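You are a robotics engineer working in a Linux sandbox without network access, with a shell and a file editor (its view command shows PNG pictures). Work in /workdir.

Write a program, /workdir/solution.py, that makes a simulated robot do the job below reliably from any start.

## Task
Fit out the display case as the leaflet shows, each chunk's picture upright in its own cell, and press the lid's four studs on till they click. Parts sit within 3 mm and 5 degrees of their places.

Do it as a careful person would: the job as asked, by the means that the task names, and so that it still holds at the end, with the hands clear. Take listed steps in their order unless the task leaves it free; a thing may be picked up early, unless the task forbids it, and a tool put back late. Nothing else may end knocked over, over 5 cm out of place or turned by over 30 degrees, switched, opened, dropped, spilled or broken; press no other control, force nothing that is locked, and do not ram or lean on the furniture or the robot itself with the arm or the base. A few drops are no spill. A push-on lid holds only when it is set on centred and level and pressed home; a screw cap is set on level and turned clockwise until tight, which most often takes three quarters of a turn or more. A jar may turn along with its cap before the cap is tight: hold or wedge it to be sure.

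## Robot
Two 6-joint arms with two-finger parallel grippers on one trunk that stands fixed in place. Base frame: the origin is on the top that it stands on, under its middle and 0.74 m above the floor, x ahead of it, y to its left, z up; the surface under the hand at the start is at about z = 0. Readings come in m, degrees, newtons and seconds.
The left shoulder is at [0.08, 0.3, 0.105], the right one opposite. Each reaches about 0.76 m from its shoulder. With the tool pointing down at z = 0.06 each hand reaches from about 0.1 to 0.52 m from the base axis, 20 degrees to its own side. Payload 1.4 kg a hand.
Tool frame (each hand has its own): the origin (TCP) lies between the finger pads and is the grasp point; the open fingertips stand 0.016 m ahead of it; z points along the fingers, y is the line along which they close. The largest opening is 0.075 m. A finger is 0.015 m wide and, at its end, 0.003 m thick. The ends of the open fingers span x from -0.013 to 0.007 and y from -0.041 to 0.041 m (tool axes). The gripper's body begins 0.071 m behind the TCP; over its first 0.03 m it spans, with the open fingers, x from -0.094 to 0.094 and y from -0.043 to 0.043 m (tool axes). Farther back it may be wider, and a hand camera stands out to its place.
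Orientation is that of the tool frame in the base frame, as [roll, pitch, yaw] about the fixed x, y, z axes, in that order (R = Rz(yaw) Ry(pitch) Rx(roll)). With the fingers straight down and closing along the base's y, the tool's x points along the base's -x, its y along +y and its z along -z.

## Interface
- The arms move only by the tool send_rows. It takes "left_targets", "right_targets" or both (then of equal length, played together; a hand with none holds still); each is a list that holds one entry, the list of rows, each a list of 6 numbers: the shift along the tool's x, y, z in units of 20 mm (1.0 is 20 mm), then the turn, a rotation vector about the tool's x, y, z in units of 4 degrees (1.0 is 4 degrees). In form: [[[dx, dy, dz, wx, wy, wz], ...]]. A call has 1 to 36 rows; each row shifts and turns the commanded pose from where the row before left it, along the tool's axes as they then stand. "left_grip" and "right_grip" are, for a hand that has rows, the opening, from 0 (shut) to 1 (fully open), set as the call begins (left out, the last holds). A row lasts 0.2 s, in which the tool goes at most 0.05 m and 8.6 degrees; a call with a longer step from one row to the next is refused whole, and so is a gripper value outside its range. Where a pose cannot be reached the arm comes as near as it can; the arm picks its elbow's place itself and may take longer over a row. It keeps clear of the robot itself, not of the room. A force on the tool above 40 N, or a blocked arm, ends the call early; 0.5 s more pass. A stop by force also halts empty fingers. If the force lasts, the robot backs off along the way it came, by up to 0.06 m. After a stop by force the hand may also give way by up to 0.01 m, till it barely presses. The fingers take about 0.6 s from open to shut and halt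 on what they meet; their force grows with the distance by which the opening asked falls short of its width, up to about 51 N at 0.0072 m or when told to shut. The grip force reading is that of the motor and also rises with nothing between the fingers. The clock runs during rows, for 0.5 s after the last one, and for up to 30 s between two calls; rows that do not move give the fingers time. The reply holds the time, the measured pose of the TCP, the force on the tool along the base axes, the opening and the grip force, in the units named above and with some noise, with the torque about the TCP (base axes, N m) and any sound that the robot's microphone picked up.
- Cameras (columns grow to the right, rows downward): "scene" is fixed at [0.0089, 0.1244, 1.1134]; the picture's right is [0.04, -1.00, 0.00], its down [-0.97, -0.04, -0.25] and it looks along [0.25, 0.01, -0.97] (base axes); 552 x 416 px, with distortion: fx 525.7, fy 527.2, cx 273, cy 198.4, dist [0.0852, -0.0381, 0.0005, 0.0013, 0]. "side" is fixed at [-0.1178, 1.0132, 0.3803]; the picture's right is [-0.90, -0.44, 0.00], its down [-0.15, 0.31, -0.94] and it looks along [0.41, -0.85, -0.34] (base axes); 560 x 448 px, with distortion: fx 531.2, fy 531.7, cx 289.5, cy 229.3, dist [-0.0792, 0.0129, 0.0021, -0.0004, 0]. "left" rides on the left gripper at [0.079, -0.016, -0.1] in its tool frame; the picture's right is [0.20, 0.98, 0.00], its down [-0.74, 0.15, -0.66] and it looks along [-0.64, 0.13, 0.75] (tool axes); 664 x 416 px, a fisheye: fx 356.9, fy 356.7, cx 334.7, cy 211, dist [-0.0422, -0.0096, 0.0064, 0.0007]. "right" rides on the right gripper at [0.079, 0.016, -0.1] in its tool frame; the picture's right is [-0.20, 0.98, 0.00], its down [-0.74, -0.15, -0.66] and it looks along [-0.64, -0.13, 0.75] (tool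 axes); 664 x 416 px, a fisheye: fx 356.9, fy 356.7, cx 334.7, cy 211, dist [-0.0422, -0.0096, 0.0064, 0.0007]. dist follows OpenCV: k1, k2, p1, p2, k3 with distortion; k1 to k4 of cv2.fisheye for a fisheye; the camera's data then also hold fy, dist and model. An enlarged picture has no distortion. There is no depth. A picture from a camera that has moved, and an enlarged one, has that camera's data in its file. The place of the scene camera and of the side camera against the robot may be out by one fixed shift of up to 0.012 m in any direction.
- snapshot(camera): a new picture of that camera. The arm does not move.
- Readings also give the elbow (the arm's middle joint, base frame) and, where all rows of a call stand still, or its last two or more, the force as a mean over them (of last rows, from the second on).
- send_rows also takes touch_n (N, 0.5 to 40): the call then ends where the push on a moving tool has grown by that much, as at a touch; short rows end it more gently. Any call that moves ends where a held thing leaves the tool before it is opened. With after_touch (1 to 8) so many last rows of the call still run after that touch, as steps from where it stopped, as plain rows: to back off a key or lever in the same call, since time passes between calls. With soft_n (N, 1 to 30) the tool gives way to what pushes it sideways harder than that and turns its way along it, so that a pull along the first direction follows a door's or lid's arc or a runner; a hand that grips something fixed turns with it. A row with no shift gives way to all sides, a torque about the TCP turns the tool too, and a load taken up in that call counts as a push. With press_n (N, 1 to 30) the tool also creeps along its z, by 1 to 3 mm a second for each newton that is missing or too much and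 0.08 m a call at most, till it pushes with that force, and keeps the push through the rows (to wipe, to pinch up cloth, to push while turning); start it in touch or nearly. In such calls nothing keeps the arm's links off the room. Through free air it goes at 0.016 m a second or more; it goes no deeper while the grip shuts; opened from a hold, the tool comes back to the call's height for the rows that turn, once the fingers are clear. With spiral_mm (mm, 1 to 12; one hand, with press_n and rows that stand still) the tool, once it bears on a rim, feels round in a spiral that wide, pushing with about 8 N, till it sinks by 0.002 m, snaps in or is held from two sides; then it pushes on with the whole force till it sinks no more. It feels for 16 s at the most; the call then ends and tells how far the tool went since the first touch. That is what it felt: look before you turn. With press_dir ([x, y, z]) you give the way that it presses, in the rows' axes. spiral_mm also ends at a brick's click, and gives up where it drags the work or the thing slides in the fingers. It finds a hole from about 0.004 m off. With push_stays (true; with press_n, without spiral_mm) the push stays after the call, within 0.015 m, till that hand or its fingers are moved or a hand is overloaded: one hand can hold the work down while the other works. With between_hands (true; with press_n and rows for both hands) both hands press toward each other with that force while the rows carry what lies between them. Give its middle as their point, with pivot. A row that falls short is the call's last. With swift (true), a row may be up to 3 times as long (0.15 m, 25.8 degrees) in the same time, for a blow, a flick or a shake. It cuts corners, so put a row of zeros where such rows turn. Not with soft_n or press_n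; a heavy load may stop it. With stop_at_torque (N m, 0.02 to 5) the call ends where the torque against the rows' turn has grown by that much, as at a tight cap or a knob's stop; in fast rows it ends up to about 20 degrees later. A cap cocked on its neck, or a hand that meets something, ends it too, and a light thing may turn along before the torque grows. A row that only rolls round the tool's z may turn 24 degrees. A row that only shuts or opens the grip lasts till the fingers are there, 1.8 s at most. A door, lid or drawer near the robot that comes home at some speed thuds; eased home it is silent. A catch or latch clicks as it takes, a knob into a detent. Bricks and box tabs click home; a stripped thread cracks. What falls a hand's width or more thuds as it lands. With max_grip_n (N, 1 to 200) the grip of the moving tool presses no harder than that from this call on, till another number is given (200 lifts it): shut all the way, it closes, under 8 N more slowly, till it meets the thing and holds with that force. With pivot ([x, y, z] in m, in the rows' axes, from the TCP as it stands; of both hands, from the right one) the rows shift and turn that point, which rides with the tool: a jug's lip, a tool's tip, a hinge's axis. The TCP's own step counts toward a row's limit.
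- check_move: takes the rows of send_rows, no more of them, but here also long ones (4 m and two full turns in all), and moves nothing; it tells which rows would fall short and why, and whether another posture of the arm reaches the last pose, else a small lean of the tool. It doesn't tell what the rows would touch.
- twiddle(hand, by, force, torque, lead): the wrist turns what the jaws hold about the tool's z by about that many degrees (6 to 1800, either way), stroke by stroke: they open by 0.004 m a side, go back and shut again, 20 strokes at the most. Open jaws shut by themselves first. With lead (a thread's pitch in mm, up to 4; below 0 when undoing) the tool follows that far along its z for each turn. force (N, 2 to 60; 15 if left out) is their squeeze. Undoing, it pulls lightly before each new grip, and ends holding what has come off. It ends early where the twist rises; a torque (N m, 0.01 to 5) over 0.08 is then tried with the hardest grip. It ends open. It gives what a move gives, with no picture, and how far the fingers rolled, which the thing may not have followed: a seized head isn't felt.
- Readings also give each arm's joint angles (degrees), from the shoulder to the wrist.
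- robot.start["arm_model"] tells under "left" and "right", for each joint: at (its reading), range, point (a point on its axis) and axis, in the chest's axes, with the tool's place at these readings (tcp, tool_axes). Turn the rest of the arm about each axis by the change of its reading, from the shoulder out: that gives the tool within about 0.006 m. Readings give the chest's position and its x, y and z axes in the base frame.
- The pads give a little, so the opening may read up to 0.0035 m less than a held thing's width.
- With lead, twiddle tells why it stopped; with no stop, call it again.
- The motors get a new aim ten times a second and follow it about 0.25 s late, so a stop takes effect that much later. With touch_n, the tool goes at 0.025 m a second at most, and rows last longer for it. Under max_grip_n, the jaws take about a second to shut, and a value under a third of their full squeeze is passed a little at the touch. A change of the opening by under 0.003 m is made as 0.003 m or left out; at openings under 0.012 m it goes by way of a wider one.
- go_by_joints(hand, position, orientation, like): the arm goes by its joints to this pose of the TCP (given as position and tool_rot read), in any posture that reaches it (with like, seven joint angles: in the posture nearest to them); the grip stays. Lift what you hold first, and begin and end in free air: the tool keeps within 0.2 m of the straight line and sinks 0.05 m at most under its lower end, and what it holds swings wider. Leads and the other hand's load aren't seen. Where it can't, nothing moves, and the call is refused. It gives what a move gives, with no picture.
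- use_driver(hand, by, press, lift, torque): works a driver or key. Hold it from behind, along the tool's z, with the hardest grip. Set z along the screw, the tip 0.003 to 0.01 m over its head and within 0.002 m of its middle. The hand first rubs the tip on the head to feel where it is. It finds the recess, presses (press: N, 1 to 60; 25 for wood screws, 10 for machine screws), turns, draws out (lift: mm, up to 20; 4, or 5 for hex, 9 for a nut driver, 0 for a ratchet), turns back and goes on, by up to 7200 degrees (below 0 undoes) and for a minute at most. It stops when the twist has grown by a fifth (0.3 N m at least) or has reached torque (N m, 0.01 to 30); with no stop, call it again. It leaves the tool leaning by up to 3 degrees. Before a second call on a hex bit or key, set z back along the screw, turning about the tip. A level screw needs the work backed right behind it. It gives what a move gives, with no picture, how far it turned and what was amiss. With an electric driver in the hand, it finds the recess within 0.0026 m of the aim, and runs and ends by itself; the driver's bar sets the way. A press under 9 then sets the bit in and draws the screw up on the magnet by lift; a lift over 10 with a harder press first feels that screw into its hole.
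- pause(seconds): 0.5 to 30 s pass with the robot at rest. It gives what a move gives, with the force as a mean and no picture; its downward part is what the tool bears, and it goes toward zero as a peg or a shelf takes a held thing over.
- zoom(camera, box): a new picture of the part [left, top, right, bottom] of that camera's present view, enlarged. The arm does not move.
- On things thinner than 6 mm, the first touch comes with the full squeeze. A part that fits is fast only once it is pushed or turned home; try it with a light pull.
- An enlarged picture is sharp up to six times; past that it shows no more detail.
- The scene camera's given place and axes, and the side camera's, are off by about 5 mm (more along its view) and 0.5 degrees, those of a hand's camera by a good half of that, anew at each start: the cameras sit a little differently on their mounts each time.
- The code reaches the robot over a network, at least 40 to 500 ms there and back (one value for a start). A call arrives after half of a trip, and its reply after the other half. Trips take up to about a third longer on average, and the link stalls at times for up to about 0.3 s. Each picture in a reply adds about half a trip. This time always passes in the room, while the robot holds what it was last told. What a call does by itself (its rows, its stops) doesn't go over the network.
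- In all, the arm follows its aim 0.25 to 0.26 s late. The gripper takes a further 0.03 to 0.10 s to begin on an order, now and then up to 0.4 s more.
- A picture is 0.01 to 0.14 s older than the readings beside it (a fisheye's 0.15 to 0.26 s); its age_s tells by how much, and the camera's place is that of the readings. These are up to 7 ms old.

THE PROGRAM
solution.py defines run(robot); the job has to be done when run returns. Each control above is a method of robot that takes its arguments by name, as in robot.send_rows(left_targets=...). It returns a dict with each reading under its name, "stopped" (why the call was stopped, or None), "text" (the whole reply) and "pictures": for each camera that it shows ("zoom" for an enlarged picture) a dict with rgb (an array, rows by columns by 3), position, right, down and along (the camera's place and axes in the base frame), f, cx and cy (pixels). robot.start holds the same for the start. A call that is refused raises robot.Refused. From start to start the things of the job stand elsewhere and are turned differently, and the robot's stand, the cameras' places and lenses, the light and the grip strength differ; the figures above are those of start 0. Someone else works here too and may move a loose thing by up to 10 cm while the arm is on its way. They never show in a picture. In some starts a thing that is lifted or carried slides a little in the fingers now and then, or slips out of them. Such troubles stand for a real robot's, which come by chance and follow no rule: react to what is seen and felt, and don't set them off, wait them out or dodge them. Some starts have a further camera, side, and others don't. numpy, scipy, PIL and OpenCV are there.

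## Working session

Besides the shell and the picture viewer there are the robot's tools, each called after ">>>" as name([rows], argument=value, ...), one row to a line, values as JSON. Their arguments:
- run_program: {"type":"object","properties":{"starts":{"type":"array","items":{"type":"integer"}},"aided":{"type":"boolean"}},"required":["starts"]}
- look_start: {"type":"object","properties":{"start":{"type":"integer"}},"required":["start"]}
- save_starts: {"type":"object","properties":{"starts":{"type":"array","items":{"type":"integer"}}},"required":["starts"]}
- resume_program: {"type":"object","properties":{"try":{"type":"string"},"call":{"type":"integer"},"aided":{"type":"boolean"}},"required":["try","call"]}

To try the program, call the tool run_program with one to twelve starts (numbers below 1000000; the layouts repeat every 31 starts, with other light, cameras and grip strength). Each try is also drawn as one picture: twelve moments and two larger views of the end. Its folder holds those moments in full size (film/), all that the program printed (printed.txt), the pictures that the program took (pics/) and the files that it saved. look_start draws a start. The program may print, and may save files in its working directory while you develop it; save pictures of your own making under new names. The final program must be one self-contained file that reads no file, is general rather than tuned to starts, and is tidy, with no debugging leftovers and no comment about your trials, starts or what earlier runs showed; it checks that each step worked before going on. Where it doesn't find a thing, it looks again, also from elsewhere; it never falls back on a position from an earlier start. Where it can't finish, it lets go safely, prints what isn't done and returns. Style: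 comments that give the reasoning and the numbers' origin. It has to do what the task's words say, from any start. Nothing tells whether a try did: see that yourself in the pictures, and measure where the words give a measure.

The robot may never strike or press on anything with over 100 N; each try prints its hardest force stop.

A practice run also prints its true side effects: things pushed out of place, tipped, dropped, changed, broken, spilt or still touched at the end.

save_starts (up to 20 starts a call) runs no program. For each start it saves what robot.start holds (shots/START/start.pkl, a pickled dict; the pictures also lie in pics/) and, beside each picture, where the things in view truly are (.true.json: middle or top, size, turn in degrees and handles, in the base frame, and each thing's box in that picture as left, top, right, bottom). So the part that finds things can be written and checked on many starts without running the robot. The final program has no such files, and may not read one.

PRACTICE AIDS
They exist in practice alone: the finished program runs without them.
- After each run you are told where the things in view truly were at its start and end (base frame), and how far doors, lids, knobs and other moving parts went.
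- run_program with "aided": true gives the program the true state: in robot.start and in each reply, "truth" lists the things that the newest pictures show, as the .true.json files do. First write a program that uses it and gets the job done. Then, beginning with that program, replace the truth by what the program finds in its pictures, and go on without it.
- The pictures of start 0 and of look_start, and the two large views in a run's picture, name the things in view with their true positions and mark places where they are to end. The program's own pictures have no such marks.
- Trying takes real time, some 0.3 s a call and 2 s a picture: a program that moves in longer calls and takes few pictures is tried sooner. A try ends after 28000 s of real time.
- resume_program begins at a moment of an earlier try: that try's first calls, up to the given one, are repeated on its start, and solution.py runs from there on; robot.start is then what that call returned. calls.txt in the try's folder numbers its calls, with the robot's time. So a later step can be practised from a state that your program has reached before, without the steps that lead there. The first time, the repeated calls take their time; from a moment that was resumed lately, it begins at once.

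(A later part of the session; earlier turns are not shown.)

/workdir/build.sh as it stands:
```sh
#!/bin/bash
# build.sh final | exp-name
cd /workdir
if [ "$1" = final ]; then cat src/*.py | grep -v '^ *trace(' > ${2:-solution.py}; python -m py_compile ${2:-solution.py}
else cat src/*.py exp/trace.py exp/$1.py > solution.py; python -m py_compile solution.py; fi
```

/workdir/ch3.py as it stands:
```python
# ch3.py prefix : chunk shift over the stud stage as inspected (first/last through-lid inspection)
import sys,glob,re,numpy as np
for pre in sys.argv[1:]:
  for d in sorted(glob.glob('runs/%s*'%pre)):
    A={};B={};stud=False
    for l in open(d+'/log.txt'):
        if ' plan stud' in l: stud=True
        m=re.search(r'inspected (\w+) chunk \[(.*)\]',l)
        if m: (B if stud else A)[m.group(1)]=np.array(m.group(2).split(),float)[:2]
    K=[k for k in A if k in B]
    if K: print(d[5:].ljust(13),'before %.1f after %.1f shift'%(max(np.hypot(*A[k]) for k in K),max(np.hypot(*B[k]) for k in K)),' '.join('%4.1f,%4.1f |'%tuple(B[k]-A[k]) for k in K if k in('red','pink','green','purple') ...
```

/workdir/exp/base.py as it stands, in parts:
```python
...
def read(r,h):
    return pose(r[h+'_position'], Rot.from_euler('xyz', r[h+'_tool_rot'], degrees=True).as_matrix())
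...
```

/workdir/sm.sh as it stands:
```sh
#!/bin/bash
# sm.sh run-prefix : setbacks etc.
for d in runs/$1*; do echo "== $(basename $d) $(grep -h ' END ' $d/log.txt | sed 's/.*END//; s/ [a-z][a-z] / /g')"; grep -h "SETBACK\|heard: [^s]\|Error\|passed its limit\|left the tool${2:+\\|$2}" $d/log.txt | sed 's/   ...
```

>>> run_program(starts=[159,160,161,162,163,164,165,166,167,168,169,170], aided=true)

```text
start 159: the program ran to its end; ended at 1116 s after 590 calls; force stops 0; side effects: none; picture: runs/069_start159/film.png
truly, at the start (base frame, m): display case middle [0.281, 0.072, 0.024], turned 0.0 degrees; long divider middle [0.338, 0.357, 0.019], turned -90.0 degrees; short divider middle [0.242, 0.357, 0.019], turned -90.0 degrees; short divider middle [0.274, 0.357, 0.019], turned -90.0 degrees; short divider middle [0.306, 0.357, 0.019], turned -90.0 degrees; red painted chunk middle [0.181, -0.285, 0.01], turned 78.0 degrees; yellow painted chunk middle [0.294, -0.105, 0.01], turned -62.0 degrees; blue painted chunk middle [0.178, -0.457, 0.01], turned 153.0 degrees; pink painted chunk middle [0.304, -0.382, 0.01], turned 127.0 degrees; green painted chunk middle [0.352, -0.516, 0.01], turned 100.0 degrees; black painted chunk middle [0.283, -0.169, 0.01], turned -16.0 degrees; orange painted chunk middle [0.277, -0.536, 0.01], turned 30.0 degrees; purple painted chunk middle [0.174, -0.165, 0.01], turned -126.0 degrees; clear lid middle [0.559, -0.336, 0.012], turned 129.0 degrees; press stud middle [0.304, 0.182, 0.008], turned -127.0 degrees; press stud middle [0.446, 0.234, 0.008], turned 18.0 degrees
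truly, at the end (base frame, m): display case middle [0.28, 0.071, 0.024], turned 1.0 degrees; long divider middle [0.28, 0.071, 0.022], turned 1.0 degrees; short divider middle [0.348, 0.072, 0.022], turned -89.0 degrees; short divider middle [0.212, 0.07, 0.022], turned -90.0 degrees; short divider middle [0.28, 0.071, 0.022], turned -89.0 degrees; red painted chunk middle [0.177, 0.101, 0.018], turned 0.0 degrees; yellow painted chunk middle [0.246, 0.102, 0.018], turned 1.0 degrees; blue painted chunk middle [0.313, 0.101, 0.018], turned 1.0 degrees; pink painted chunk middle [0.382, 0.103, 0.018], turned 1.0 degrees; green painted chunk middle [0.179, 0.038, 0.018], turned 1.0 degrees; black painted chunk middle [0.247, 0.04, 0.018], turned 1.0 degrees; orange painted chunk middle [0.315, 0.04, 0.018], turned 1.0 degrees; purple painted chunk middle [0.381, 0.041, 0.018], turned 0.0 degrees; clear lid middle [0.28, 0.07, 0.048], turned -180.0 degrees; press stud middle [0.141, 0.134, 0.048], turned -126.0 degrees; press stud middle [0.418, 0.137, 0.048], turned 66.0 degrees
The display case is fitted out and its studs have clicked.

start 160: the program ran to its end; ended at 1187 s after 608 calls; force stops 0; side effects: none; picture: runs/069_start160/film.png
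truly, at the start (base frame, m): display case middle [0.342, 0.188, 0.024], turned -88.0 degrees; long divider middle [0.322, 0.544, 0.019], turned -91.0 degrees; short divider middle [0.226, 0.545, 0.019], turned -91.0 degrees; short divider middle [0.258, 0.545, 0.019], turned -91.0 degrees; short divider middle [0.29, 0.544, 0.019], turned -91.0 degrees; red painted chunk middle [0.326, -0.333, 0.01], turned -21.0 degrees; yellow painted chunk middle [0.218, 0.158, 0.01], turned -108.0 degrees; blue painted chunk middle [0.232, -0.264, 0.01], turned 55.0 degrees; pink painted chunk middle [0.486, 0.115, 0.01], turned 65.0 degrees; green painted chunk middle [0.221, -0.134, 0.01], turned 19.0 degrees; black painted chunk middle [0.129, 0.025, 0.01], turned -56.0 degrees; orange painted chunk middle [0.186, -0.188, 0.01], turned 5.0 degrees; purple painted chunk middle [0.143, 0.145, 0.01], turned 35.0 degrees; clear lid middle [0.554, -0.128, 0.012], turned 145.0 degrees; press stud middle [0.403, 0.579, 0.008], turned -13.0 degrees; press stud middle [0.449, 0.211, 0.008], turned -87.0 degrees
truly, at the end (base frame, m): display case middle [0.342, 0.188, 0.024], turned -88.0 degrees; long divider middle [0.342, 0.188, 0.022], turned 92.0 degrees; short divider middle [0.344, 0.12, 0.022], turned -178.0 degrees; short divider middle [0.34, 0.255, 0.022], turned -178.0 degrees; short divider middle [0.342, 0.188, 0.022], turned -178.0 degrees; red painted chunk middle [0.368, 0.29, 0.018], turned -88.0 degrees; yellow painted chunk middle [0.371, 0.223, 0.018], turned -88.0 degrees; blue painted chunk middle [0.374, 0.155, 0.018], turned -88.0 degrees; pink painted chunk middle [0.376, 0.087, 0.018], turned -88.0 degrees; green painted chunk middle [0.308, 0.288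, 0.018], turned -89.0 degrees; black painted chunk middle [0.31, 0.221, 0.018], turned -89.0 degrees; orange painted chunk middle [0.313, 0.153, 0.018], turned -88.0 degrees; purple painted chunk middle [0.314, 0.085, 0.018], turned -89.0 degrees; clear lid middle [0.342, 0.187, 0.048], turned -88.0 degrees; press stud middle [0.411, 0.051, 0.048], turned -84.0 degrees; press stud middle [0.273, 0.325, 0.048], turned -115.0 degrees
The display case is fitted out and its studs have clicked.

start 161: the program ran to its end; ended at 1334 s after 614 calls; force stops 0; side effects: none; picture: runs/069_start161/film.png
truly, at the start (base frame, m): display case middle [0.24, 0.172, 0.024], turned -79.0 degrees; long divider middle [0.246, 0.568, 0.019], turned -86.0 degrees; short divider middle [0.151, 0.561, 0.019], turned -86.0 degrees; short divider middle [0.182, 0.563, 0.019], turned -86.0 degrees; short divider middle [0.214, 0.565, 0.019], turned -86.0 degrees; red painted chunk middle [0.383, 0.125, 0.01], turned -144.0 degrees; yellow painted chunk middle [0.279, -0.261, 0.01], turned 84.0 degrees; blue painted chunk middle [0.262, -0.089, 0.01], turned -117.0 degrees; pink painted chunk middle [0.113, -0.167, 0.01], turned 172.0 degrees; green painted chunk middle [0.182, -0.077, 0.01], turned 175.0 degrees; black painted chunk middle [0.276, -0.167, 0.01], turned -37.0 degrees; orange painted chunk middle [0.187, -0.156, 0.01], turned -32.0 degrees; purple painted chunk middle [0.013, 0.087, 0.01], turned -63.0 degrees; clear lid middle [0.477, -0.178, 0.012], turned -58.0 degrees; press stud middle [0.007, 0.364, 0.008], turned -113.0 degrees; press stud middle [0.403, 0.49, 0.008], turned 106.0 degrees
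truly, at the end (base frame, m): display case middle [0.24, 0.172, 0.024], turned -80.0 degrees; long divider middle [0.24, 0.172, 0.022], turned 100.0 degrees; short divider middle [0.252, 0.105, 0.022], turned -170.0 degrees; short divider middle [0.228, 0.239, 0.022], turned -170.0 degrees; short divider middle [0.24, 0.172, 0.022], turned -170.0 degrees; red painted chunk middle [0.252, 0.278, 0.018], turned -79.0 degrees; yellow painted chunk middle [0.264, 0.21, 0.018], turned -79.0 degrees; blue painted chunk middle [0.275, 0.144, 0.018], turned -79.0 degrees; pink painted chunk middle [0.288, 0.078, 0.018], turned -79.0 degrees; green painted chunk middle [0.191, 0.267, 0.018], turned -80.0 degrees; black painted chunk middle [0.203, 0.201, 0.018], turned -80.0 degrees; orange painted chunk middle [0.215, 0.133, 0.018], turned -79.0 degrees; purple painted chunk middle [0.228, 0.067, 0.018], turned -80.0 degrees; clear lid middle [0.24, 0.173, 0.048], turned -80.0 degrees; press stud middle [0.201, 0.024, 0.048], turned 26.0 degrees; press stud middle [0.329, 0.047, 0.048], turned -154.0 degrees
The display case is fitted out and its studs have clicked.

start 162: the program ran to its end; ended at 1193 s after 601 calls; force stops 0; side effects: none; picture: runs/069_start162/film.png
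truly, at the start (base frame, m): display case middle [0.348, 0.169, 0.024], turned -94.0 degrees; long divider middle [0.221, 0.484, 0.019], turned -100.0 degrees; short divider middle [0.126, 0.5, 0.019], turned -100.0 degrees; short divider middle [0.158, 0.495, 0.019], turned -100.0 degrees; short divider middle [0.189, 0.489, 0.019], turned -100.0 degrees; red painted chunk middle [0.311, -0.186, 0.01], turned -4.0 degrees; yellow painted chunk middle [0.132, -0.041, 0.01], turned -69.0 degrees; blue painted chunk middle [0.206, -0.11, 0.01], turned 154.0 degrees; pink painted chunk middle [0.372, -0.208, 0.01], turned -61.0 degrees; green painted chunk middle [0.481, 0.054, 0.01], turned -34.0 degrees; black painted chunk middle [0.482, 0.216, 0.01], turned -120.0 degrees; orange painted chunk middle [0.364, -0.064, 0.01], turned 119.0 degrees; purple painted chunk middle [0.229, -0.036, 0.01], turned -69.0 degrees; clear lid middle [0.581, -0.163, 0.012], turned 65.0 degrees; press stud middle [0.44, 0.464, 0.008], turned 92.0 degrees; press stud middle [0.428, 0.381, 0.008], turned 123.0 degrees
truly, at the end (base frame, m): display case middle [0.348, 0.17, 0.024], turned -94.0 degrees; long divider middle [0.348, 0.17, 0.022], turned -94.0 degrees; short divider middle [0.343, 0.102, 0.022], turned 176.0 degrees; short divider middle [0.353, 0.238, 0.022], turned 176.0 degrees; short divider middle [0.348, 0.17, 0.022], turned 176.0 degrees; red painted chunk middle [0.386, 0.268, 0.018], turned -94.0 degrees; yellow painted chunk middle [0.382, 0.201, 0.018], turned -94.0 degrees; blue painted chunk middle [0.375, 0.134, 0.018], turned -95.0 degrees; pink painted chunk middle [0.37, 0.065, 0.018], turned -94.0 degrees; green painted chunk middle [0.324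, 0.274, 0.018], turned -94.0 degrees; black painted chunk middle [0.319, 0.206, 0.018], turned -93.0 degrees; orange painted chunk middle [0.315, 0.138, 0.018], turned -94.0 degrees; purple painted chunk middle [0.309, 0.07, 0.018], turned -94.0 degrees; clear lid middle [0.347, 0.17, 0.048], turned -94.0 degrees; press stud middle [0.402, 0.026, 0.048], turned 29.0 degrees; press stud middle [0.423, 0.303, 0.048], turned 120.0 degrees
The display case is fitted out and its studs have clicked.

start 163: the program ran to its end; ended at 1316 s after 606 calls; force stops 0; side effects: none; picture: runs/069_start163/film.png
truly, at the start (base frame, m): display case middle [0.338, 0.201, 0.024], turned -90.0 degrees; long divider middle [0.334, 0.554, 0.019], turned -70.0 degrees; short divider middle [0.244, 0.521, 0.019], turned -70.0 degrees; short divider middle [0.274, 0.532, 0.019], turned -70.0 degrees; short divider middle [0.304, 0.543, 0.019], turned -70.0 degrees; red painted chunk middle [0.278, -0.027, 0.01], turned -176.0 degrees; yellow painted chunk middle [0.182, -0.066, 0.01], turned -63.0 degrees; blue painted chunk middle [0.202, -0.229, 0.01], turned -69.0 degrees; pink painted chunk middle [0.485, 0.194, 0.01], turned -31.0 degrees; green painted chunk middle [0.09, -0.126, 0.01], turned -171.0 degrees; black painted chunk middle [0.131, 0.022, 0.01], turned 58.0 degrees; orange painted chunk middle [0.258, -0.176, 0.01], turned -7.0 degrees; purple painted chunk middle [0.452, 0.114, 0.01], turned 70.0 degrees; clear lid middle [0.505, -0.2, 0.012], turned 51.0 degrees; press stud middle [0.495, 0.47, 0.008], turned 134.0 degrees; press stud middle [0.17, 0.471, 0.008], turned 130.0 degrees
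truly, at the end (base frame, m): display case middle [0.338, 0.201, 0.024], turned -90.0 degrees; long divider middle [0.337, 0.201, 0.022], turned -90.0 degrees; short divider middle [0.337, 0.133, 0.022], turned 180.0 degrees; short divider middle [0.338, 0.269, 0.022], turned 180.0 degrees; short divider middle [0.338, 0.201, 0.022], turned 180.0 degrees; red painted chunk middle [0.367, 0.303, 0.018], turned -90.0 degrees; yellow painted chunk middle [0.368, 0.235, 0.018], turned -90.0 degrees; blue painted chunk middle [0.369, 0.167, 0.018], turned -90.0 degrees; pink painted chunk middle [0.368, 0.099, 0.018], turned -90.0 degrees; green painted chunk middle [0.307, 0.302, 0.018], turned -90.0 degrees; black painted chunk middle [0.307, 0.234, 0.018], turned -90.0 degrees; orange painted chunk middle [0.306, 0.167, 0.018], turned -90.0 degrees; purple painted chunk middle [0.306, 0.099, 0.018], turned -90.0 degrees; clear lid middle [0.337, 0.202, 0.048], turned 90.0 degrees; press stud middle [0.402, 0.062, 0.048], turned 45.0 degrees; press stud middle [0.273, 0.34, 0.048], turned 41.0 degrees
The display case is fitted out and its studs have clicked.

start 164: the program ran to its end; ended at 1047 s after 604 calls; force stops 0; side effects: none; picture: runs/069_start164/film.png
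truly, at the start (base frame, m): display case middle [0.352, 0.199, 0.024], turned -83.0 degrees; long divider middle [0.346, 0.532, 0.019], turned -78.0 degrees; short divider middle [0.253, 0.512, 0.019], turned -78.0 degrees; short divider middle [0.284, 0.519, 0.019], turned -78.0 degrees; short divider middle [0.315, 0.525, 0.019], turned -78.0 degrees; red painted chunk middle [0.387, -0.015, 0.01], turned -121.0 degrees; yellow painted chunk middle [0.18, 0.19, 0.01], turned -90.0 degrees; blue painted chunk middle [0.26, 0.002, 0.01], turned -40.0 degrees; pink painted chunk middle [0.238, -0.177, 0.01], turned -151.0 degrees; green painted chunk middle [0.094, -0.17, 0.01], turned -129.0 degrees; black painted chunk middle [0.132, 0.127, 0.01], turned -24.0 degrees; orange painted chunk middle [0.114, -0.024, 0.01], turned -92.0 degrees; purple painted chunk middle [0.276, -0.061, 0.01], turned 107.0 degrees; clear lid middle [0.539, -0.143, 0.012], turned -73.0 degrees; press stud middle [0.437, 0.456, 0.008], turned 0.0 degrees; press stud middle [0.255, 0.386, 0.008], turned -151.0 degrees
truly, at the end (base frame, m): display case middle [0.351, 0.199, 0.024], turned -83.0 degrees; long divider middle [0.351, 0.199, 0.022], turned -83.0 degrees; short divider middle [0.359, 0.131, 0.022], turned -173.0 degrees; short divider middle [0.343, 0.267, 0.022], turned -174.0 degrees; short divider middle [0.351, 0.2, 0.022], turned -173.0 degrees; red painted chunk middle [0.37, 0.304, 0.018], turned -84.0 degrees; yellow painted chunk middle [0.379, 0.236, 0.018], turned -83.0 degrees; blue painted chunk middle [0.385, 0.169, 0.018], turned -83.0 degrees; pink painted chunk middle [0.393, 0.101, 0.018], turned -83.0 degrees; green painted chunk middle [0.309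, 0.297, 0.018], turned -84.0 degrees; black painted chunk middle [0.317, 0.23, 0.018], turned -83.0 degrees; orange painted chunk middle [0.324, 0.162, 0.018], turned -84.0 degrees; purple painted chunk middle [0.331, 0.094, 0.018], turned -83.0 degrees; clear lid middle [0.351, 0.199, 0.048], turned -83.0 degrees; press stud middle [0.4, 0.345, 0.048], turned -83.0 degrees; press stud middle [0.271, 0.33, 0.048], turned -113.0 degrees
The display case is fitted out and its studs have clicked.

start 165: the program ran to its end; ended at 1272 s after 637 calls; force stops 0; side effects: none; picture: runs/069_start165/film.png
truly, at the start (base frame, m): display case middle [0.338, 0.161, 0.024], turned -93.0 degrees; long divider middle [0.328, 0.471, 0.019], turned -93.0 degrees; short divider middle [0.232, 0.477, 0.019], turned -93.0 degrees; short divider middle [0.264, 0.475, 0.019], turned -93.0 degrees; short divider middle [0.296, 0.473, 0.019], turned -93.0 degrees; red painted chunk middle [0.473, 0.069, 0.01], turned -49.0 degrees; yellow painted chunk middle [0.184, 0.235, 0.01], turned 14.0 degrees; blue painted chunk middle [0.409, -0.384, 0.01], turned -171.0 degrees; pink painted chunk middle [0.146, 0.007, 0.01], turned 156.0 degrees; green painted chunk middle [0.287, -0.026, 0.01], turned -91.0 degrees; black painted chunk middle [0.457, 0.167, 0.01], turned 95.0 degrees; orange painted chunk middle [0.257, -0.161, 0.01], turned 19.0 degrees; purple painted chunk middle [0.248, -0.293, 0.01], turned 61.0 degrees; clear lid middle [0.546, -0.193, 0.012], turned 45.0 degrees; press stud middle [0.23, 0.283, 0.008], turned 69.0 degrees; press stud middle [0.433, 0.37, 0.008], turned -120.0 degrees
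truly, at the end (base frame, m): display case middle [0.337, 0.161, 0.024], turned -93.0 degrees; long divider middle [0.337, 0.161, 0.022], turned -93.0 degrees; short divider middle [0.334, 0.093, 0.022], turned 177.0 degrees; short divider middle [0.34, 0.229, 0.022], turned 177.0 degrees; short divider middle [0.337, 0.161, 0.022], turned 177.0 degrees; red painted chunk middle [0.372, 0.261, 0.018], turned -93.0 degrees; yellow painted chunk middle [0.37, 0.193, 0.018], turned -93.0 degrees; blue painted chunk middle [0.367, 0.125, 0.018], turned -93.0 degrees; pink painted chunk middle [0.363, 0.058, 0.018], turned -92.0 degrees; green painted chunk middle [0.311, 0.264, 0.018], turned -93.0 degrees; black painted chunk middle [0.309, 0.197, 0.018], turned -92.0 degrees; orange painted chunk middle [0.304, 0.128, 0.018], turned -93.0 degrees; purple painted chunk middle [0.302, 0.061, 0.018], turned -93.0 degrees; clear lid middle [0.337, 0.161, 0.048], turned -93.0 degrees; press stud middle [0.396, 0.019, 0.048], turned 84.0 degrees; press stud middle [0.279, 0.303, 0.048], turned -136.0 degrees
The display case is fitted out and its studs have clicked.

start 166: the program ran to its end; ended at 1372 s after 605 calls; force stops 0; side effects: none; picture: runs/069_start166/film.png
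truly, at the start (base frame, m): display case middle [0.231, 0.161, 0.024], turned -94.0 degrees; long divider middle [0.328, 0.48, 0.019], turned -73.0 degrees; short divider middle [0.237, 0.451, 0.019], turned -73.0 degrees; short divider middle [0.267, 0.461, 0.019], turned -73.0 degrees; short divider middle [0.298, 0.47, 0.019], turned -73.0 degrees; red painted chunk middle [0.321, -0.113, 0.01], turned 106.0 degrees; yellow painted chunk middle [0.283, -0.21, 0.01], turned -178.0 degrees; blue painted chunk middle [0.418, -0.315, 0.01], turned 100.0 degrees; pink painted chunk middle [0.368, 0.205, 0.01], turned 147.0 degrees; green painted chunk middle [0.382, -0.025, 0.01], turned 170.0 degrees; black painted chunk middle [0.224, -0.25, 0.01], turned -29.0 degrees; orange painted chunk middle [0.218, -0.148, 0.01], turned -3.0 degrees; purple painted chunk middle [0.293, -0.42, 0.01], turned -152.0 degrees; clear lid middle [0.538, -0.172, 0.012], turned 168.0 degrees; press stud middle [0.404, 0.326, 0.008], turned 115.0 degrees; press stud middle [0.528, 0.539, 0.008], turned 84.0 degrees
truly, at the end (base frame, m): display case middle [0.231, 0.161, 0.024], turned -94.0 degrees; long divider middle [0.23, 0.161, 0.022], turned -94.0 degrees; short divider middle [0.225, 0.093, 0.022], turned -4.0 degrees; short divider middle [0.235, 0.228, 0.022], turned -4.0 degrees; short divider middle [0.23, 0.161, 0.022], turned -4.0 degrees; red painted chunk middle [0.27, 0.259, 0.018], turned -95.0 degrees; yellow painted chunk middle [0.263, 0.193, 0.018], turned -95.0 degrees; blue painted chunk middle [0.259, 0.124, 0.018], turned -95.0 degrees; pink painted chunk middle [0.253, 0.057, 0.018], turned -95.0 degrees; green painted chunk middle [0.208, 0.265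, 0.018], turned -95.0 degrees; black painted chunk middle [0.202, 0.196, 0.018], turned -94.0 degrees; orange painted chunk middle [0.197, 0.129, 0.018], turned -94.0 degrees; purple painted chunk middle [0.192, 0.062, 0.018], turned -95.0 degrees; clear lid middle [0.23, 0.16, 0.048], turned -94.0 degrees; press stud middle [0.306, 0.294, 0.048], turned 125.0 degrees; press stud middle [0.285, 0.017, 0.048], turned -56.0 degrees
The display case is fitted out and its studs have clicked.

start 167: the program ran to its end; ended at 1417 s after 719 calls; force stops 0; side effects: none; picture: runs/069_start167/film.png
truly, at the start (base frame, m): display case middle [0.367, 0.193, 0.024], turned -76.0 degrees; long divider middle [0.227, 0.39, 0.019], turned -95.0 degrees; short divider middle [0.131, 0.398, 0.019], turned -95.0 degrees; short divider middle [0.163, 0.395, 0.019], turned -95.0 degrees; short divider middle [0.195, 0.392, 0.019], turned -95.0 degrees; red painted chunk middle [0.129, 0.079, 0.01], turned -90.0 degrees; yellow painted chunk middle [0.135, 0.146, 0.01], turned 35.0 degrees; blue painted chunk middle [0.31, -0.043, 0.01], turned 79.0 degrees; pink painted chunk middle [0.139, 0.251, 0.01], turned -70.0 degrees; green painted chunk middle [0.214, -0.148, 0.01], turned -29.0 degrees; black painted chunk middle [0.308, -0.214, 0.01], turned -22.0 degrees; orange painted chunk middle [0.241, -0.017, 0.01], turned 83.0 degrees; purple painted chunk middle [0.186, -0.063, 0.01], turned 57.0 degrees; clear lid middle [0.622, -0.146, 0.012], turned -100.0 degrees; press stud middle [0.397, 0.658, 0.008], turned -110.0 degrees; press stud middle [0.43, 0.434, 0.008], turned 120.0 degrees
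truly, at the end (base frame, m): display case middle [0.341, 0.147, 0.024], turned -76.0 degrees; long divider middle [0.341, 0.147, 0.022], turned -76.0 degrees; short divider middle [0.357, 0.081, 0.022], turned 14.0 degrees; short divider middle [0.325, 0.213, 0.022], turned -166.0 degrees; short divider middle [0.341, 0.147, 0.022], turned -166.0 degrees; red painted chunk middle [0.347, 0.253, 0.018], turned -77.0 degrees; yellow painted chunk middle [0.363, 0.186, 0.018], turned -76.0 degrees; blue painted chunk middle [0.379, 0.121, 0.018], turned -76.0 degrees; pink painted chunk middle [0.394, 0.055, 0.018], turned -76.0 degrees; green painted chunk middle [0.286, 0.24, 0.018], turned -76.0 degrees; black painted chunk middle [0.303, 0.172, 0.018], turned -76.0 degrees; orange painted chunk middle [0.319, 0.106, 0.018], turned -76.0 degrees; purple painted chunk middle [0.335, 0.04, 0.018], turned -76.0 degrees; clear lid middle [0.341, 0.146, 0.048], turned 104.0 degrees; press stud middle [0.311, -0.004, 0.048], turned 174.0 degrees; press stud middle [0.372, 0.297, 0.048], turned 164.0 degrees
The display case is fitted out and its studs have clicked.

start 168: the program ran to its end; ended at 1411 s after 681 calls; force stops 0; side effects: none; picture: runs/069_start168/film.png
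truly, at the start (base frame, m): display case middle [0.343, 0.207, 0.024], turned -88.0 degrees; long divider middle [0.369, 0.514, 0.019], turned -101.0 degrees; short divider middle [0.275, 0.532, 0.019], turned -101.0 degrees; short divider middle [0.306, 0.526, 0.019], turned -101.0 degrees; short divider middle [0.337, 0.52, 0.019], turned -101.0 degrees; red painted chunk middle [0.151, -0.252, 0.01], turned -113.0 degrees; yellow painted chunk middle [0.221, 0.032, 0.01], turned -150.0 degrees; blue painted chunk middle [0.401, -0.007, 0.01], turned 36.0 degrees; pink painted chunk middle [0.323, -0.002, 0.01], turned -105.0 degrees; green painted chunk middle [0.302, -0.293, 0.01], turned 9.0 degrees; black painted chunk middle [0.455, 0.058, 0.01], turned -8.0 degrees; orange painted chunk middle [0.219, -0.197, 0.01], turned 34.0 degrees; purple painted chunk middle [0.16, 0.217, 0.01], turned 88.0 degrees; clear lid middle [0.485, -0.135, 0.012], turned -3.0 degrees; press stud middle [0.486, 0.375, 0.008], turned 109.0 degrees; press stud middle [0.452, 0.282, 0.008], turned 49.0 degrees
truly, at the end (base frame, m): display case middle [0.342, 0.207, 0.024], turned -88.0 degrees; long divider middle [0.342, 0.208, 0.022], turned -88.0 degrees; short divider middle [0.344, 0.139, 0.022], turned -178.0 degrees; short divider middle [0.34, 0.275, 0.022], turned -178.0 degrees; short divider middle [0.342, 0.208, 0.022], turned -178.0 degrees; red painted chunk middle [0.369, 0.309, 0.018], turned -88.0 degrees; yellow painted chunk middle [0.371, 0.242, 0.018], turned -88.0 degrees; blue painted chunk middle [0.373, 0.175, 0.018], turned -88.0 degrees; pink painted chunk middle [0.376, 0.107, 0.018], turned -88.0 degrees; green painted chunk middle [0.308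, 0.308, 0.018], turned -89.0 degrees; black painted chunk middle [0.309, 0.241, 0.018], turned -89.0 degrees; orange painted chunk middle [0.311, 0.173, 0.018], turned -88.0 degrees; purple painted chunk middle [0.313, 0.105, 0.018], turned -88.0 degrees; clear lid middle [0.342, 0.207, 0.048], turned 92.0 degrees; press stud middle [0.403, 0.348, 0.048], turned 142.0 degrees; press stud middle [0.411, 0.07, 0.048], turned 7.0 degrees
The display case is fitted out and its studs have clicked.

start 169: the program ran to its end; ended at 1051 s after 549 calls; force stops 0; side effects: none; picture: runs/069_start169/film.png
truly, at the start (base frame, m): display case middle [0.272, 0.114, 0.024], turned -171.0 degrees; long divider middle [0.344, 0.558, 0.019], turned -100.0 degrees; short divider middle [0.249, 0.575, 0.019], turned -100.0 degrees; short divider middle [0.281, 0.569, 0.019], turned -100.0 degrees; short divider middle [0.312, 0.564, 0.019], turned -100.0 degrees; red painted chunk middle [0.116, -0.187, 0.01], turned 157.0 degrees; yellow painted chunk middle [0.325, -0.289, 0.01], turned -47.0 degrees; blue painted chunk middle [0.288, -0.071, 0.01], turned 102.0 degrees; pink painted chunk middle [0.182, -0.135, 0.01], turned 158.0 degrees; green painted chunk middle [0.153, -0.283, 0.01], turned -39.0 degrees; black painted chunk middle [0.277, -0.126, 0.01], turned -93.0 degrees; orange painted chunk middle [0.204, -0.044, 0.01], turned 148.0 degrees; purple painted chunk middle [0.259, 0.29, 0.01], turned -89.0 degrees; clear lid middle [0.546, -0.145, 0.012], turned 155.0 degrees; press stud middle [0.325, 0.315, 0.008], turned -9.0 degrees; press stud middle [0.425, 0.266, 0.008], turned -1.0 degrees
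truly, at the end (base frame, m): display case middle [0.272, 0.115, 0.024], turned -171.0 degrees; long divider middle [0.272, 0.115, 0.022], turned -171.0 degrees; short divider middle [0.205, 0.105, 0.022], turned 99.0 degrees; short divider middle [0.339, 0.125, 0.022], turned 99.0 degrees; short divider middle [0.272, 0.115, 0.022], turned 99.0 degrees; red painted chunk middle [0.377, 0.1, 0.018], turned -172.0 degrees; yellow painted chunk middle [0.31, 0.089, 0.018], turned -171.0 degrees; blue painted chunk middle [0.243, 0.08, 0.018], turned -172.0 degrees; pink painted chunk middle [0.176, 0.07, 0.018], turned -171.0 degrees; green painted chunk middle [0.368, 0.161, 0.018], turned -171.0 degrees; black painted chunk middle [0.3, 0.151, 0.018], turned -171.0 degrees; orange painted chunk middle [0.233, 0.14, 0.018], turned -171.0 degrees; purple painted chunk middle [0.166, 0.131, 0.018], turned -171.0 degrees; clear lid middle [0.272, 0.114, 0.048], turned -171.0 degrees; press stud middle [0.419, 0.071, 0.048], turned -75.0 degrees; press stud middle [0.125, 0.158, 0.048], turned 143.0 degrees
The display case is fitted out and its studs have clicked.

start 170: the program ran to its end; ended at 1194 s after 634 calls; force stops 0; side effects: none; picture: runs/069_start170/film.png
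truly, at the start (base frame, m): display case middle [0.34, 0.2, 0.024], turned -90.0 degrees; long divider middle [0.45, 0.526, 0.019], turned -101.0 degrees; short divider middle [0.356, 0.545, 0.019], turned -101.0 degrees; short divider middle [0.387, 0.539, 0.019], turned -101.0 degrees; short divider middle [0.419, 0.533, 0.019], turned -101.0 degrees; red painted chunk middle [0.315, -0.134, 0.01], turned 93.0 degrees; yellow painted chunk middle [0.334, -0.36, 0.01], turned -108.0 degrees; blue painted chunk middle [0.12, 0.083, 0.01], turned -125.0 degrees; pink painted chunk middle [0.459, 0.124, 0.01], turned 147.0 degrees; green painted chunk middle [0.274, -0.287, 0.01], turned 130.0 degrees; black painted chunk middle [0.099, 0.159, 0.01], turned -60.0 degrees; orange painted chunk middle [0.308, -0.016, 0.01], turned -162.0 degrees; purple painted chunk middle [0.464, 0.222, 0.01], turned 122.0 degrees; clear lid middle [0.529, -0.13, 0.012], turned -29.0 degrees; press stud middle [0.248, 0.653, 0.008], turned 52.0 degrees; press stud middle [0.456, 0.325, 0.008], turned 77.0 degrees
truly, at the end (base frame, m): display case middle [0.34, 0.2, 0.024], turned -90.0 degrees; long divider middle [0.34, 0.199, 0.022], turned 90.0 degrees; short divider middle [0.34, 0.131, 0.022], turned -180.0 degrees; short divider middle [0.339, 0.267, 0.022], turned -180.0 degrees; short divider middle [0.339, 0.199, 0.022], turned -180.0 degrees; red painted chunk middle [0.37, 0.301, 0.018], turned -90.0 degrees; yellow painted chunk middle [0.369, 0.234, 0.018], turned -90.0 degrees; blue painted chunk middle [0.371, 0.166, 0.018], turned -90.0 degrees; pink painted chunk middle [0.37, 0.098, 0.018], turned -90.0 degrees; green painted chunk middle [0.307, 0.302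, 0.018], turned -90.0 degrees; black painted chunk middle [0.308, 0.233, 0.018], turned -90.0 degrees; orange painted chunk middle [0.308, 0.166, 0.018], turned -90.0 degrees; purple painted chunk middle [0.308, 0.098, 0.018], turned -90.0 degrees; clear lid middle [0.34, 0.2, 0.048], turned 90.0 degrees; press stud middle [0.274, 0.339, 0.048], turned -143.0 degrees; press stud middle [0.405, 0.061, 0.048], turned 17.0 degrees
The display case is fitted out and its studs have clicked.
```

```bash
cd /workdir && export OMP_NUM_THREADS=1 PYTHONPATH=.:$PYTHONPATH; ./sm.sh 069 "" 12 | cut -c1-150; python ch3.py 069 | tail -16 | cut -c1-200; grep -c "heard: pop" runs/069*/log.txt | grep -v ":0"; ./build.sh final; wc solution.py; grep -n "trace\|open(\|print(" solution.py; awk 'length>130' solution.py | wc -l; python -m pyflakes solution.py 2>&1 | head
```

```text
== 069_start159  0.9/-1 0.8/0 1.7/0 1.0/0 0.5/0 0.7/0 0.8/0 1.7/-1
 441 131 SETBACK#1 the red chunk was not where it had been @ place fetch take_up take sight_part sight expect
 455 135 SETBACK#2 the red chunk was not where it had been @ place fetch take_up take sight_part expect
 477 148 SETBACK#3 the fingers missed the red chunk @ place fetch take_up take
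== 069_start160  1.7/0 0.8/0 0.2/0 0.6/0 1.0/-1 0.2/-1 0.8/0 0.6/-1
 158 32 l  the held thing left the tool
 158 32 SETBACK#1 the left arm was held up @ place fetch take_up take raise_hand withdraw move follow
 457 144 SETBACK#2 the red chunk was not where it had been @ place fetch take_up take sight_part sight expect
1040 437 l  the held thing left the tool
1040 437 SETBACK#3 the left arm was held up @ place fetch take_up take raise_hand withdraw move follow
== 069_start161  0.8/1 1.1/1 1.4/1 1.1/1 0.8/0 1.1/0 0.4/1 1.2/0
1079 409 l  the held thing left the tool
1079 409 SETBACK#1 the left arm was held up @ place fetch take_up take raise_hand withdraw move follow
== 069_start162  1.6/0 1.0/0 1.6/-1 2.1/0 0.2/0 0.5/1 0.4/0 1.0/0
 627 209 SETBACK#1 the yellow chunk does not sit in its place @ place check_seated
== 069_start163  2.0/0 1.0/0 0.0/0 1.0/0 1.0/0 1.0/0 1.0/0 1.0/0
 474 134 SETBACK#1 the red chunk does not sit in its place @ place check_seated
== 069_start164  0.7/-1 1.5/0 0.9/0 1.3/0 1.3/-1 1.4/0 0.6/-1 1.7/0
 801 320 SETBACK#1 the black chunk does not sit in its place @ place check_seated
== 069_start165  1.3/0 0.4/0 0.9/0 0.6/1 0.6/0 1.3/1 0.7/0 1.3/0
 505 138 SETBACK#1 the red chunk does not sit in its place @ place check_seated
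 776 271 SETBACK#2 the green chunk does not sit in its place @ place check_seated
 903 334 SETBACK#3 the black chunk does not sit in its place @ place check_seated
1308 520 l  the held thing left the tool
1308 520 SETBACK#4 the left arm was held up @ place bring travel follow
== 069_start166  1.9/-1 1.3/-1 1.1/-1 1.8/-1 0.8/-1 1.2/0 0.7/0 1.1/-1
1006 295 SETBACK#1 the green chunk does not sit in its place @ place check_seated
== 069_start167  0.8/-1 1.5/0 0.6/0 1.8/0 1.5/0 0.6/0 0.5/0 0.8/0
 152 31 SETBACK#1 the case was not where it had been @ place bring see_both sight expect
== 069_start168  1.1/0 0.8/0 1.5/0 1.0/0 0.6/-1 1.4/-1 1.6/0 1.9/0
 521 126 SETBACK#1 the red chunk was not where it had been @ place fetch take_up take sight_part sight expect
 897 298 SETBACK#2 the green chunk does not sit in its place @ place check_seated
1163 414 SETBACK#3 the orange chunk does not sit in its place @ place check_seated
== 069_start169  0.7/-1 0.8/0 1.0/-1 1.6/0 0.6/0 0.7/0 0.6/0 1.4/0
== 069_start170  1.4/0 2.0/0 0.0/0 1.0/0 2.0/0 1.4/0 1.0/0 1.0/0
 440 136 SETBACK#1 the red chunk does not sit in its place @ place check_seated
 760 303 SETBACK#2 the green chunk does not sit in its place @ place check_seated
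 884 363 SETBACK#3 the black chunk does not sit in its place @ place check_seated
069_start159  before 1.2 after 1.1 shift  0.6,-0.2 | -0.3, 0.1 |  0.5, 0.0 |  0.0, 0.2 | max 0.6
069_start160  before 1.4 after 1.3 shift  0.0, 0.1 |  0.6, 0.1 |  0.2, 0.0 |  0.2,-0.2 | max 0.6
069_start161  before 1.1 after 1.3 shift -0.1,-0.5 |  0.3,-0.9 | -0.2,-0.4 | -0.5,-0.0 | max 1.0
069_start162  before 1.2 after 1.3 shift -0.3, 0.0 | -0.4,-0.1 |  0.4, 0.0 | -0.2, 0.0 | max 0.5
069_start163  before 1.6 after 1.6 shift  0.1,-0.1 |  0.2, 0.1 |  0.1,-0.2 | -0.1, 0.2 | max 0.3
069_start164  before 0.9 after 1.0 shift -0.2,-0.0 |  0.3, 0.2 | -0.1,-0.1 |  0.2,-0.1 | max 0.4
069_start165  before 1.2 after 1.0 shift -0.3, 0.1 |  0.5, 0.2 | -0.4,-0.2 |  0.5,-0.1 | max 0.6
069_start166  before 1.4 after 1.3 shift -0.1,-0.0 |  0.2, 0.0 | -0.2, 0.1 |  0.3,-0.5 | max 0.6
069_start167  before 1.6 after 1.8 shift -0.4, 0.3 |  0.2,-0.1 | -0.2, 0.0 | -0.4,-0.3 | max 1.0
069_start168  before 1.2 after 1.2 shift  0.0,-0.1 |  0.2, 0.1 | -0.1,-0.1 |  0.1,-0.1 | max 0.2
069_start169  before 0.7 after 0.7 shift -0.2,-0.1 | -0.3, 0.1 | -0.1,-0.0 |  0.1, 0.1 | max 0.5
069_start170  before 1.5 after 1.5 shift -0.6, 0.2 |  0.5, 0.1 | -0.1,-0.2 |  0.1,-0.2 | max 0.6
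  2869  19397 150870 solution.py
2864:        print(f"Giving up: {setback}.")
2867:    print("Not fitted: " + ", ".join(undone) if undone else "The display case is fitted out and its studs have clicked.")
14
python3.13: No module named pyflakes
```

```bash
cd /workdir && python - <<'E'
import ast,re,collections
s=open('solution.py').read(); t=ast.parse(s)
words=collections.Counter()
for n in ast.walk(t):
    if isinstance(n,ast.Name) and isinstance(n.ctx,ast.Load): words[n.id]+=1
    if isinstance(n,ast.Attribute) and isinstance(n.ctx,ast.Load): words[n.attr]+=1
for n in ast.walk(t):
    if isinstance(n,(ast.FunctionDef,ast.ClassDef)) and not words[n.name] and not n.name.startswith('__'): print('def',n.name)
    if isinstance(n,ast.Attribute) and isinstance(n.ctx,ast.Store) and not words[n.attr]: print('attr',n.attr)
    if isinstance(n,(ast.Import,ast.ImportFrom)):
        for a in n.names:
            if not words[a.asname or a.name]: print('import',a.name)
    if isinstance(n,ast.Name) and isinstance(n.ctx,ast.Store) and not words[n.id] and n.id!='_': print('name',n.id,n.lineno)
    if isinstance(n,ast.FunctionDef):
        L={m.id for m in ast.walk(n) if isinstance(m,ast.Name) and isinstance(m.ctx,ast.Load)}
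        S={m.id for m in ast.walk(n) if isinstance(m,ast.Name) and isinstance(m.ctx,ast.Store)}|{a.arg for a in n.args.args}
        u=S-L-{'_','self'}
        if u: print('local',n.name,u)
E
awk 'length>130{print FILENAME": "FNR": "length": "$0}' src/*.py | grep -v "trace(" ; cat src/00_head*
```

```text
def wrap
def run
local swelling {'picture', 'T', 'normal'}
local outline {'others'}
local shows_colour {'picture', 'T'}
local could_be {'share', 'picture', 'others', 'T'}
local confirm {'picture'}
local could_be {'picture', 'others'}
local settle_in {'planned'}
src/40_models.py: 31: 131:                  edges + [np.c_[carry(seat, shape.edges[:, :3]), shape.edges[:, 3:] @ seat[:3, :3].T] for shape, seat in dividers])
src/40_models.py: 62: 131:     tops = [(rectangle((b - a) / 2, 3, 0) + [(a + b) / 2, 0, 0]) * MM + DIVIDER_HEIGHT * UP for a, b in zip(ends[::2], ends[1::2])]
src/40_models.py: 103: 133:         found = edges[keep, :3], normal[keep], 0.7 * (TINTS[behind[keep]] - TINTS[self.material])    # its rim mirrors what is around
src/70_room.py: 291: 142:             return itertools.islice((T for T, point in behind if self.on_mat(T) and not self.hidden(picture.camera, point, others)[0]), count)
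src/90_job.py: 91: 134:             picture, shown = self.look_from_elsewhere(carry(self.case.T, points), np.outer(np.sign(points[:, 1]), self.case.T[:3, 1]))
src/90_job.py: 113: 139:                 self.park(arm, np.vstack([circle(share * (0.15 + thing.reach), 0) for share in (0.1, 0.25, 0.4, 0.6, 1)]) + thing.T[:3, 3])
src/90_job.py: 153: 132:             each = np.array([self.rate(part, arm, part.site.T @ seat @ lie.grips, part.depth, lie.width[1] + MM) for seat in seats])
src/90_job.py: 177: 139:                 taking = np.array([self.rate(part, arm, part.T @ lie.grips, self.rise_of(part), opening) for arm in self.arms]) + lie.costs
src/90_job.py: 224: 143:             near = (room > 0.02) & (np.linalg.norm(spots[:, :3, 3] - carry(T, shape.middle), axis=1) < shape.radius + part.shape.radius + 0.05)
src/90_job.py: 307: 132:         self.measure(part, picture, *(own @ spread(np.array([size, 0.1, size]) * MM, np.array([0.1, 1.2 * size, 0.1]) * DEG) @ own.T
src/90_job.py: 345: 131:         costs = np.array([self.rate(part, arm, shifted(part.T, height) @ lie.grips, 0.03, 0) + 3 * lie.costs for arm in self.arms])
src/90_job.py: 372: 137:         draws = np.random.default_rng(0).uniform([0.18, -0.15, 0.13, -np.pi, -0.9, -1.5], [0.48, 0.15, 0.3, np.pi, 0.9, 1.5], (20000, 6))
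src/90_job.py: 386: 134:             if (self.clearance(taker, takes, part.upright.opening, without=[part], beside=giver.solids(gives)) > [0.007, 0.02]).all():
src/90_job.py: 654: 135:         costs = np.array([self.rate(stud, arm, tools, stud.depth, 0) for arm in self.arms]) + 2.5 * stud.lie.costs + stud.fitting_costs
"""Fit out the display case: four dividers, eight picture chunks, the lid and its four studs.

The arms' readings are off by millimetres and degrees, and the slots leave half a millimetre, so every
part is aimed by sight: models of the things are fitted to the pictures, and one Kalman filter joins
these fits with the readings. A step that does not check out raises Setback and is planned anew.

Lengths are in metres and angles in radians, unless a comment says otherwise.
"""
```

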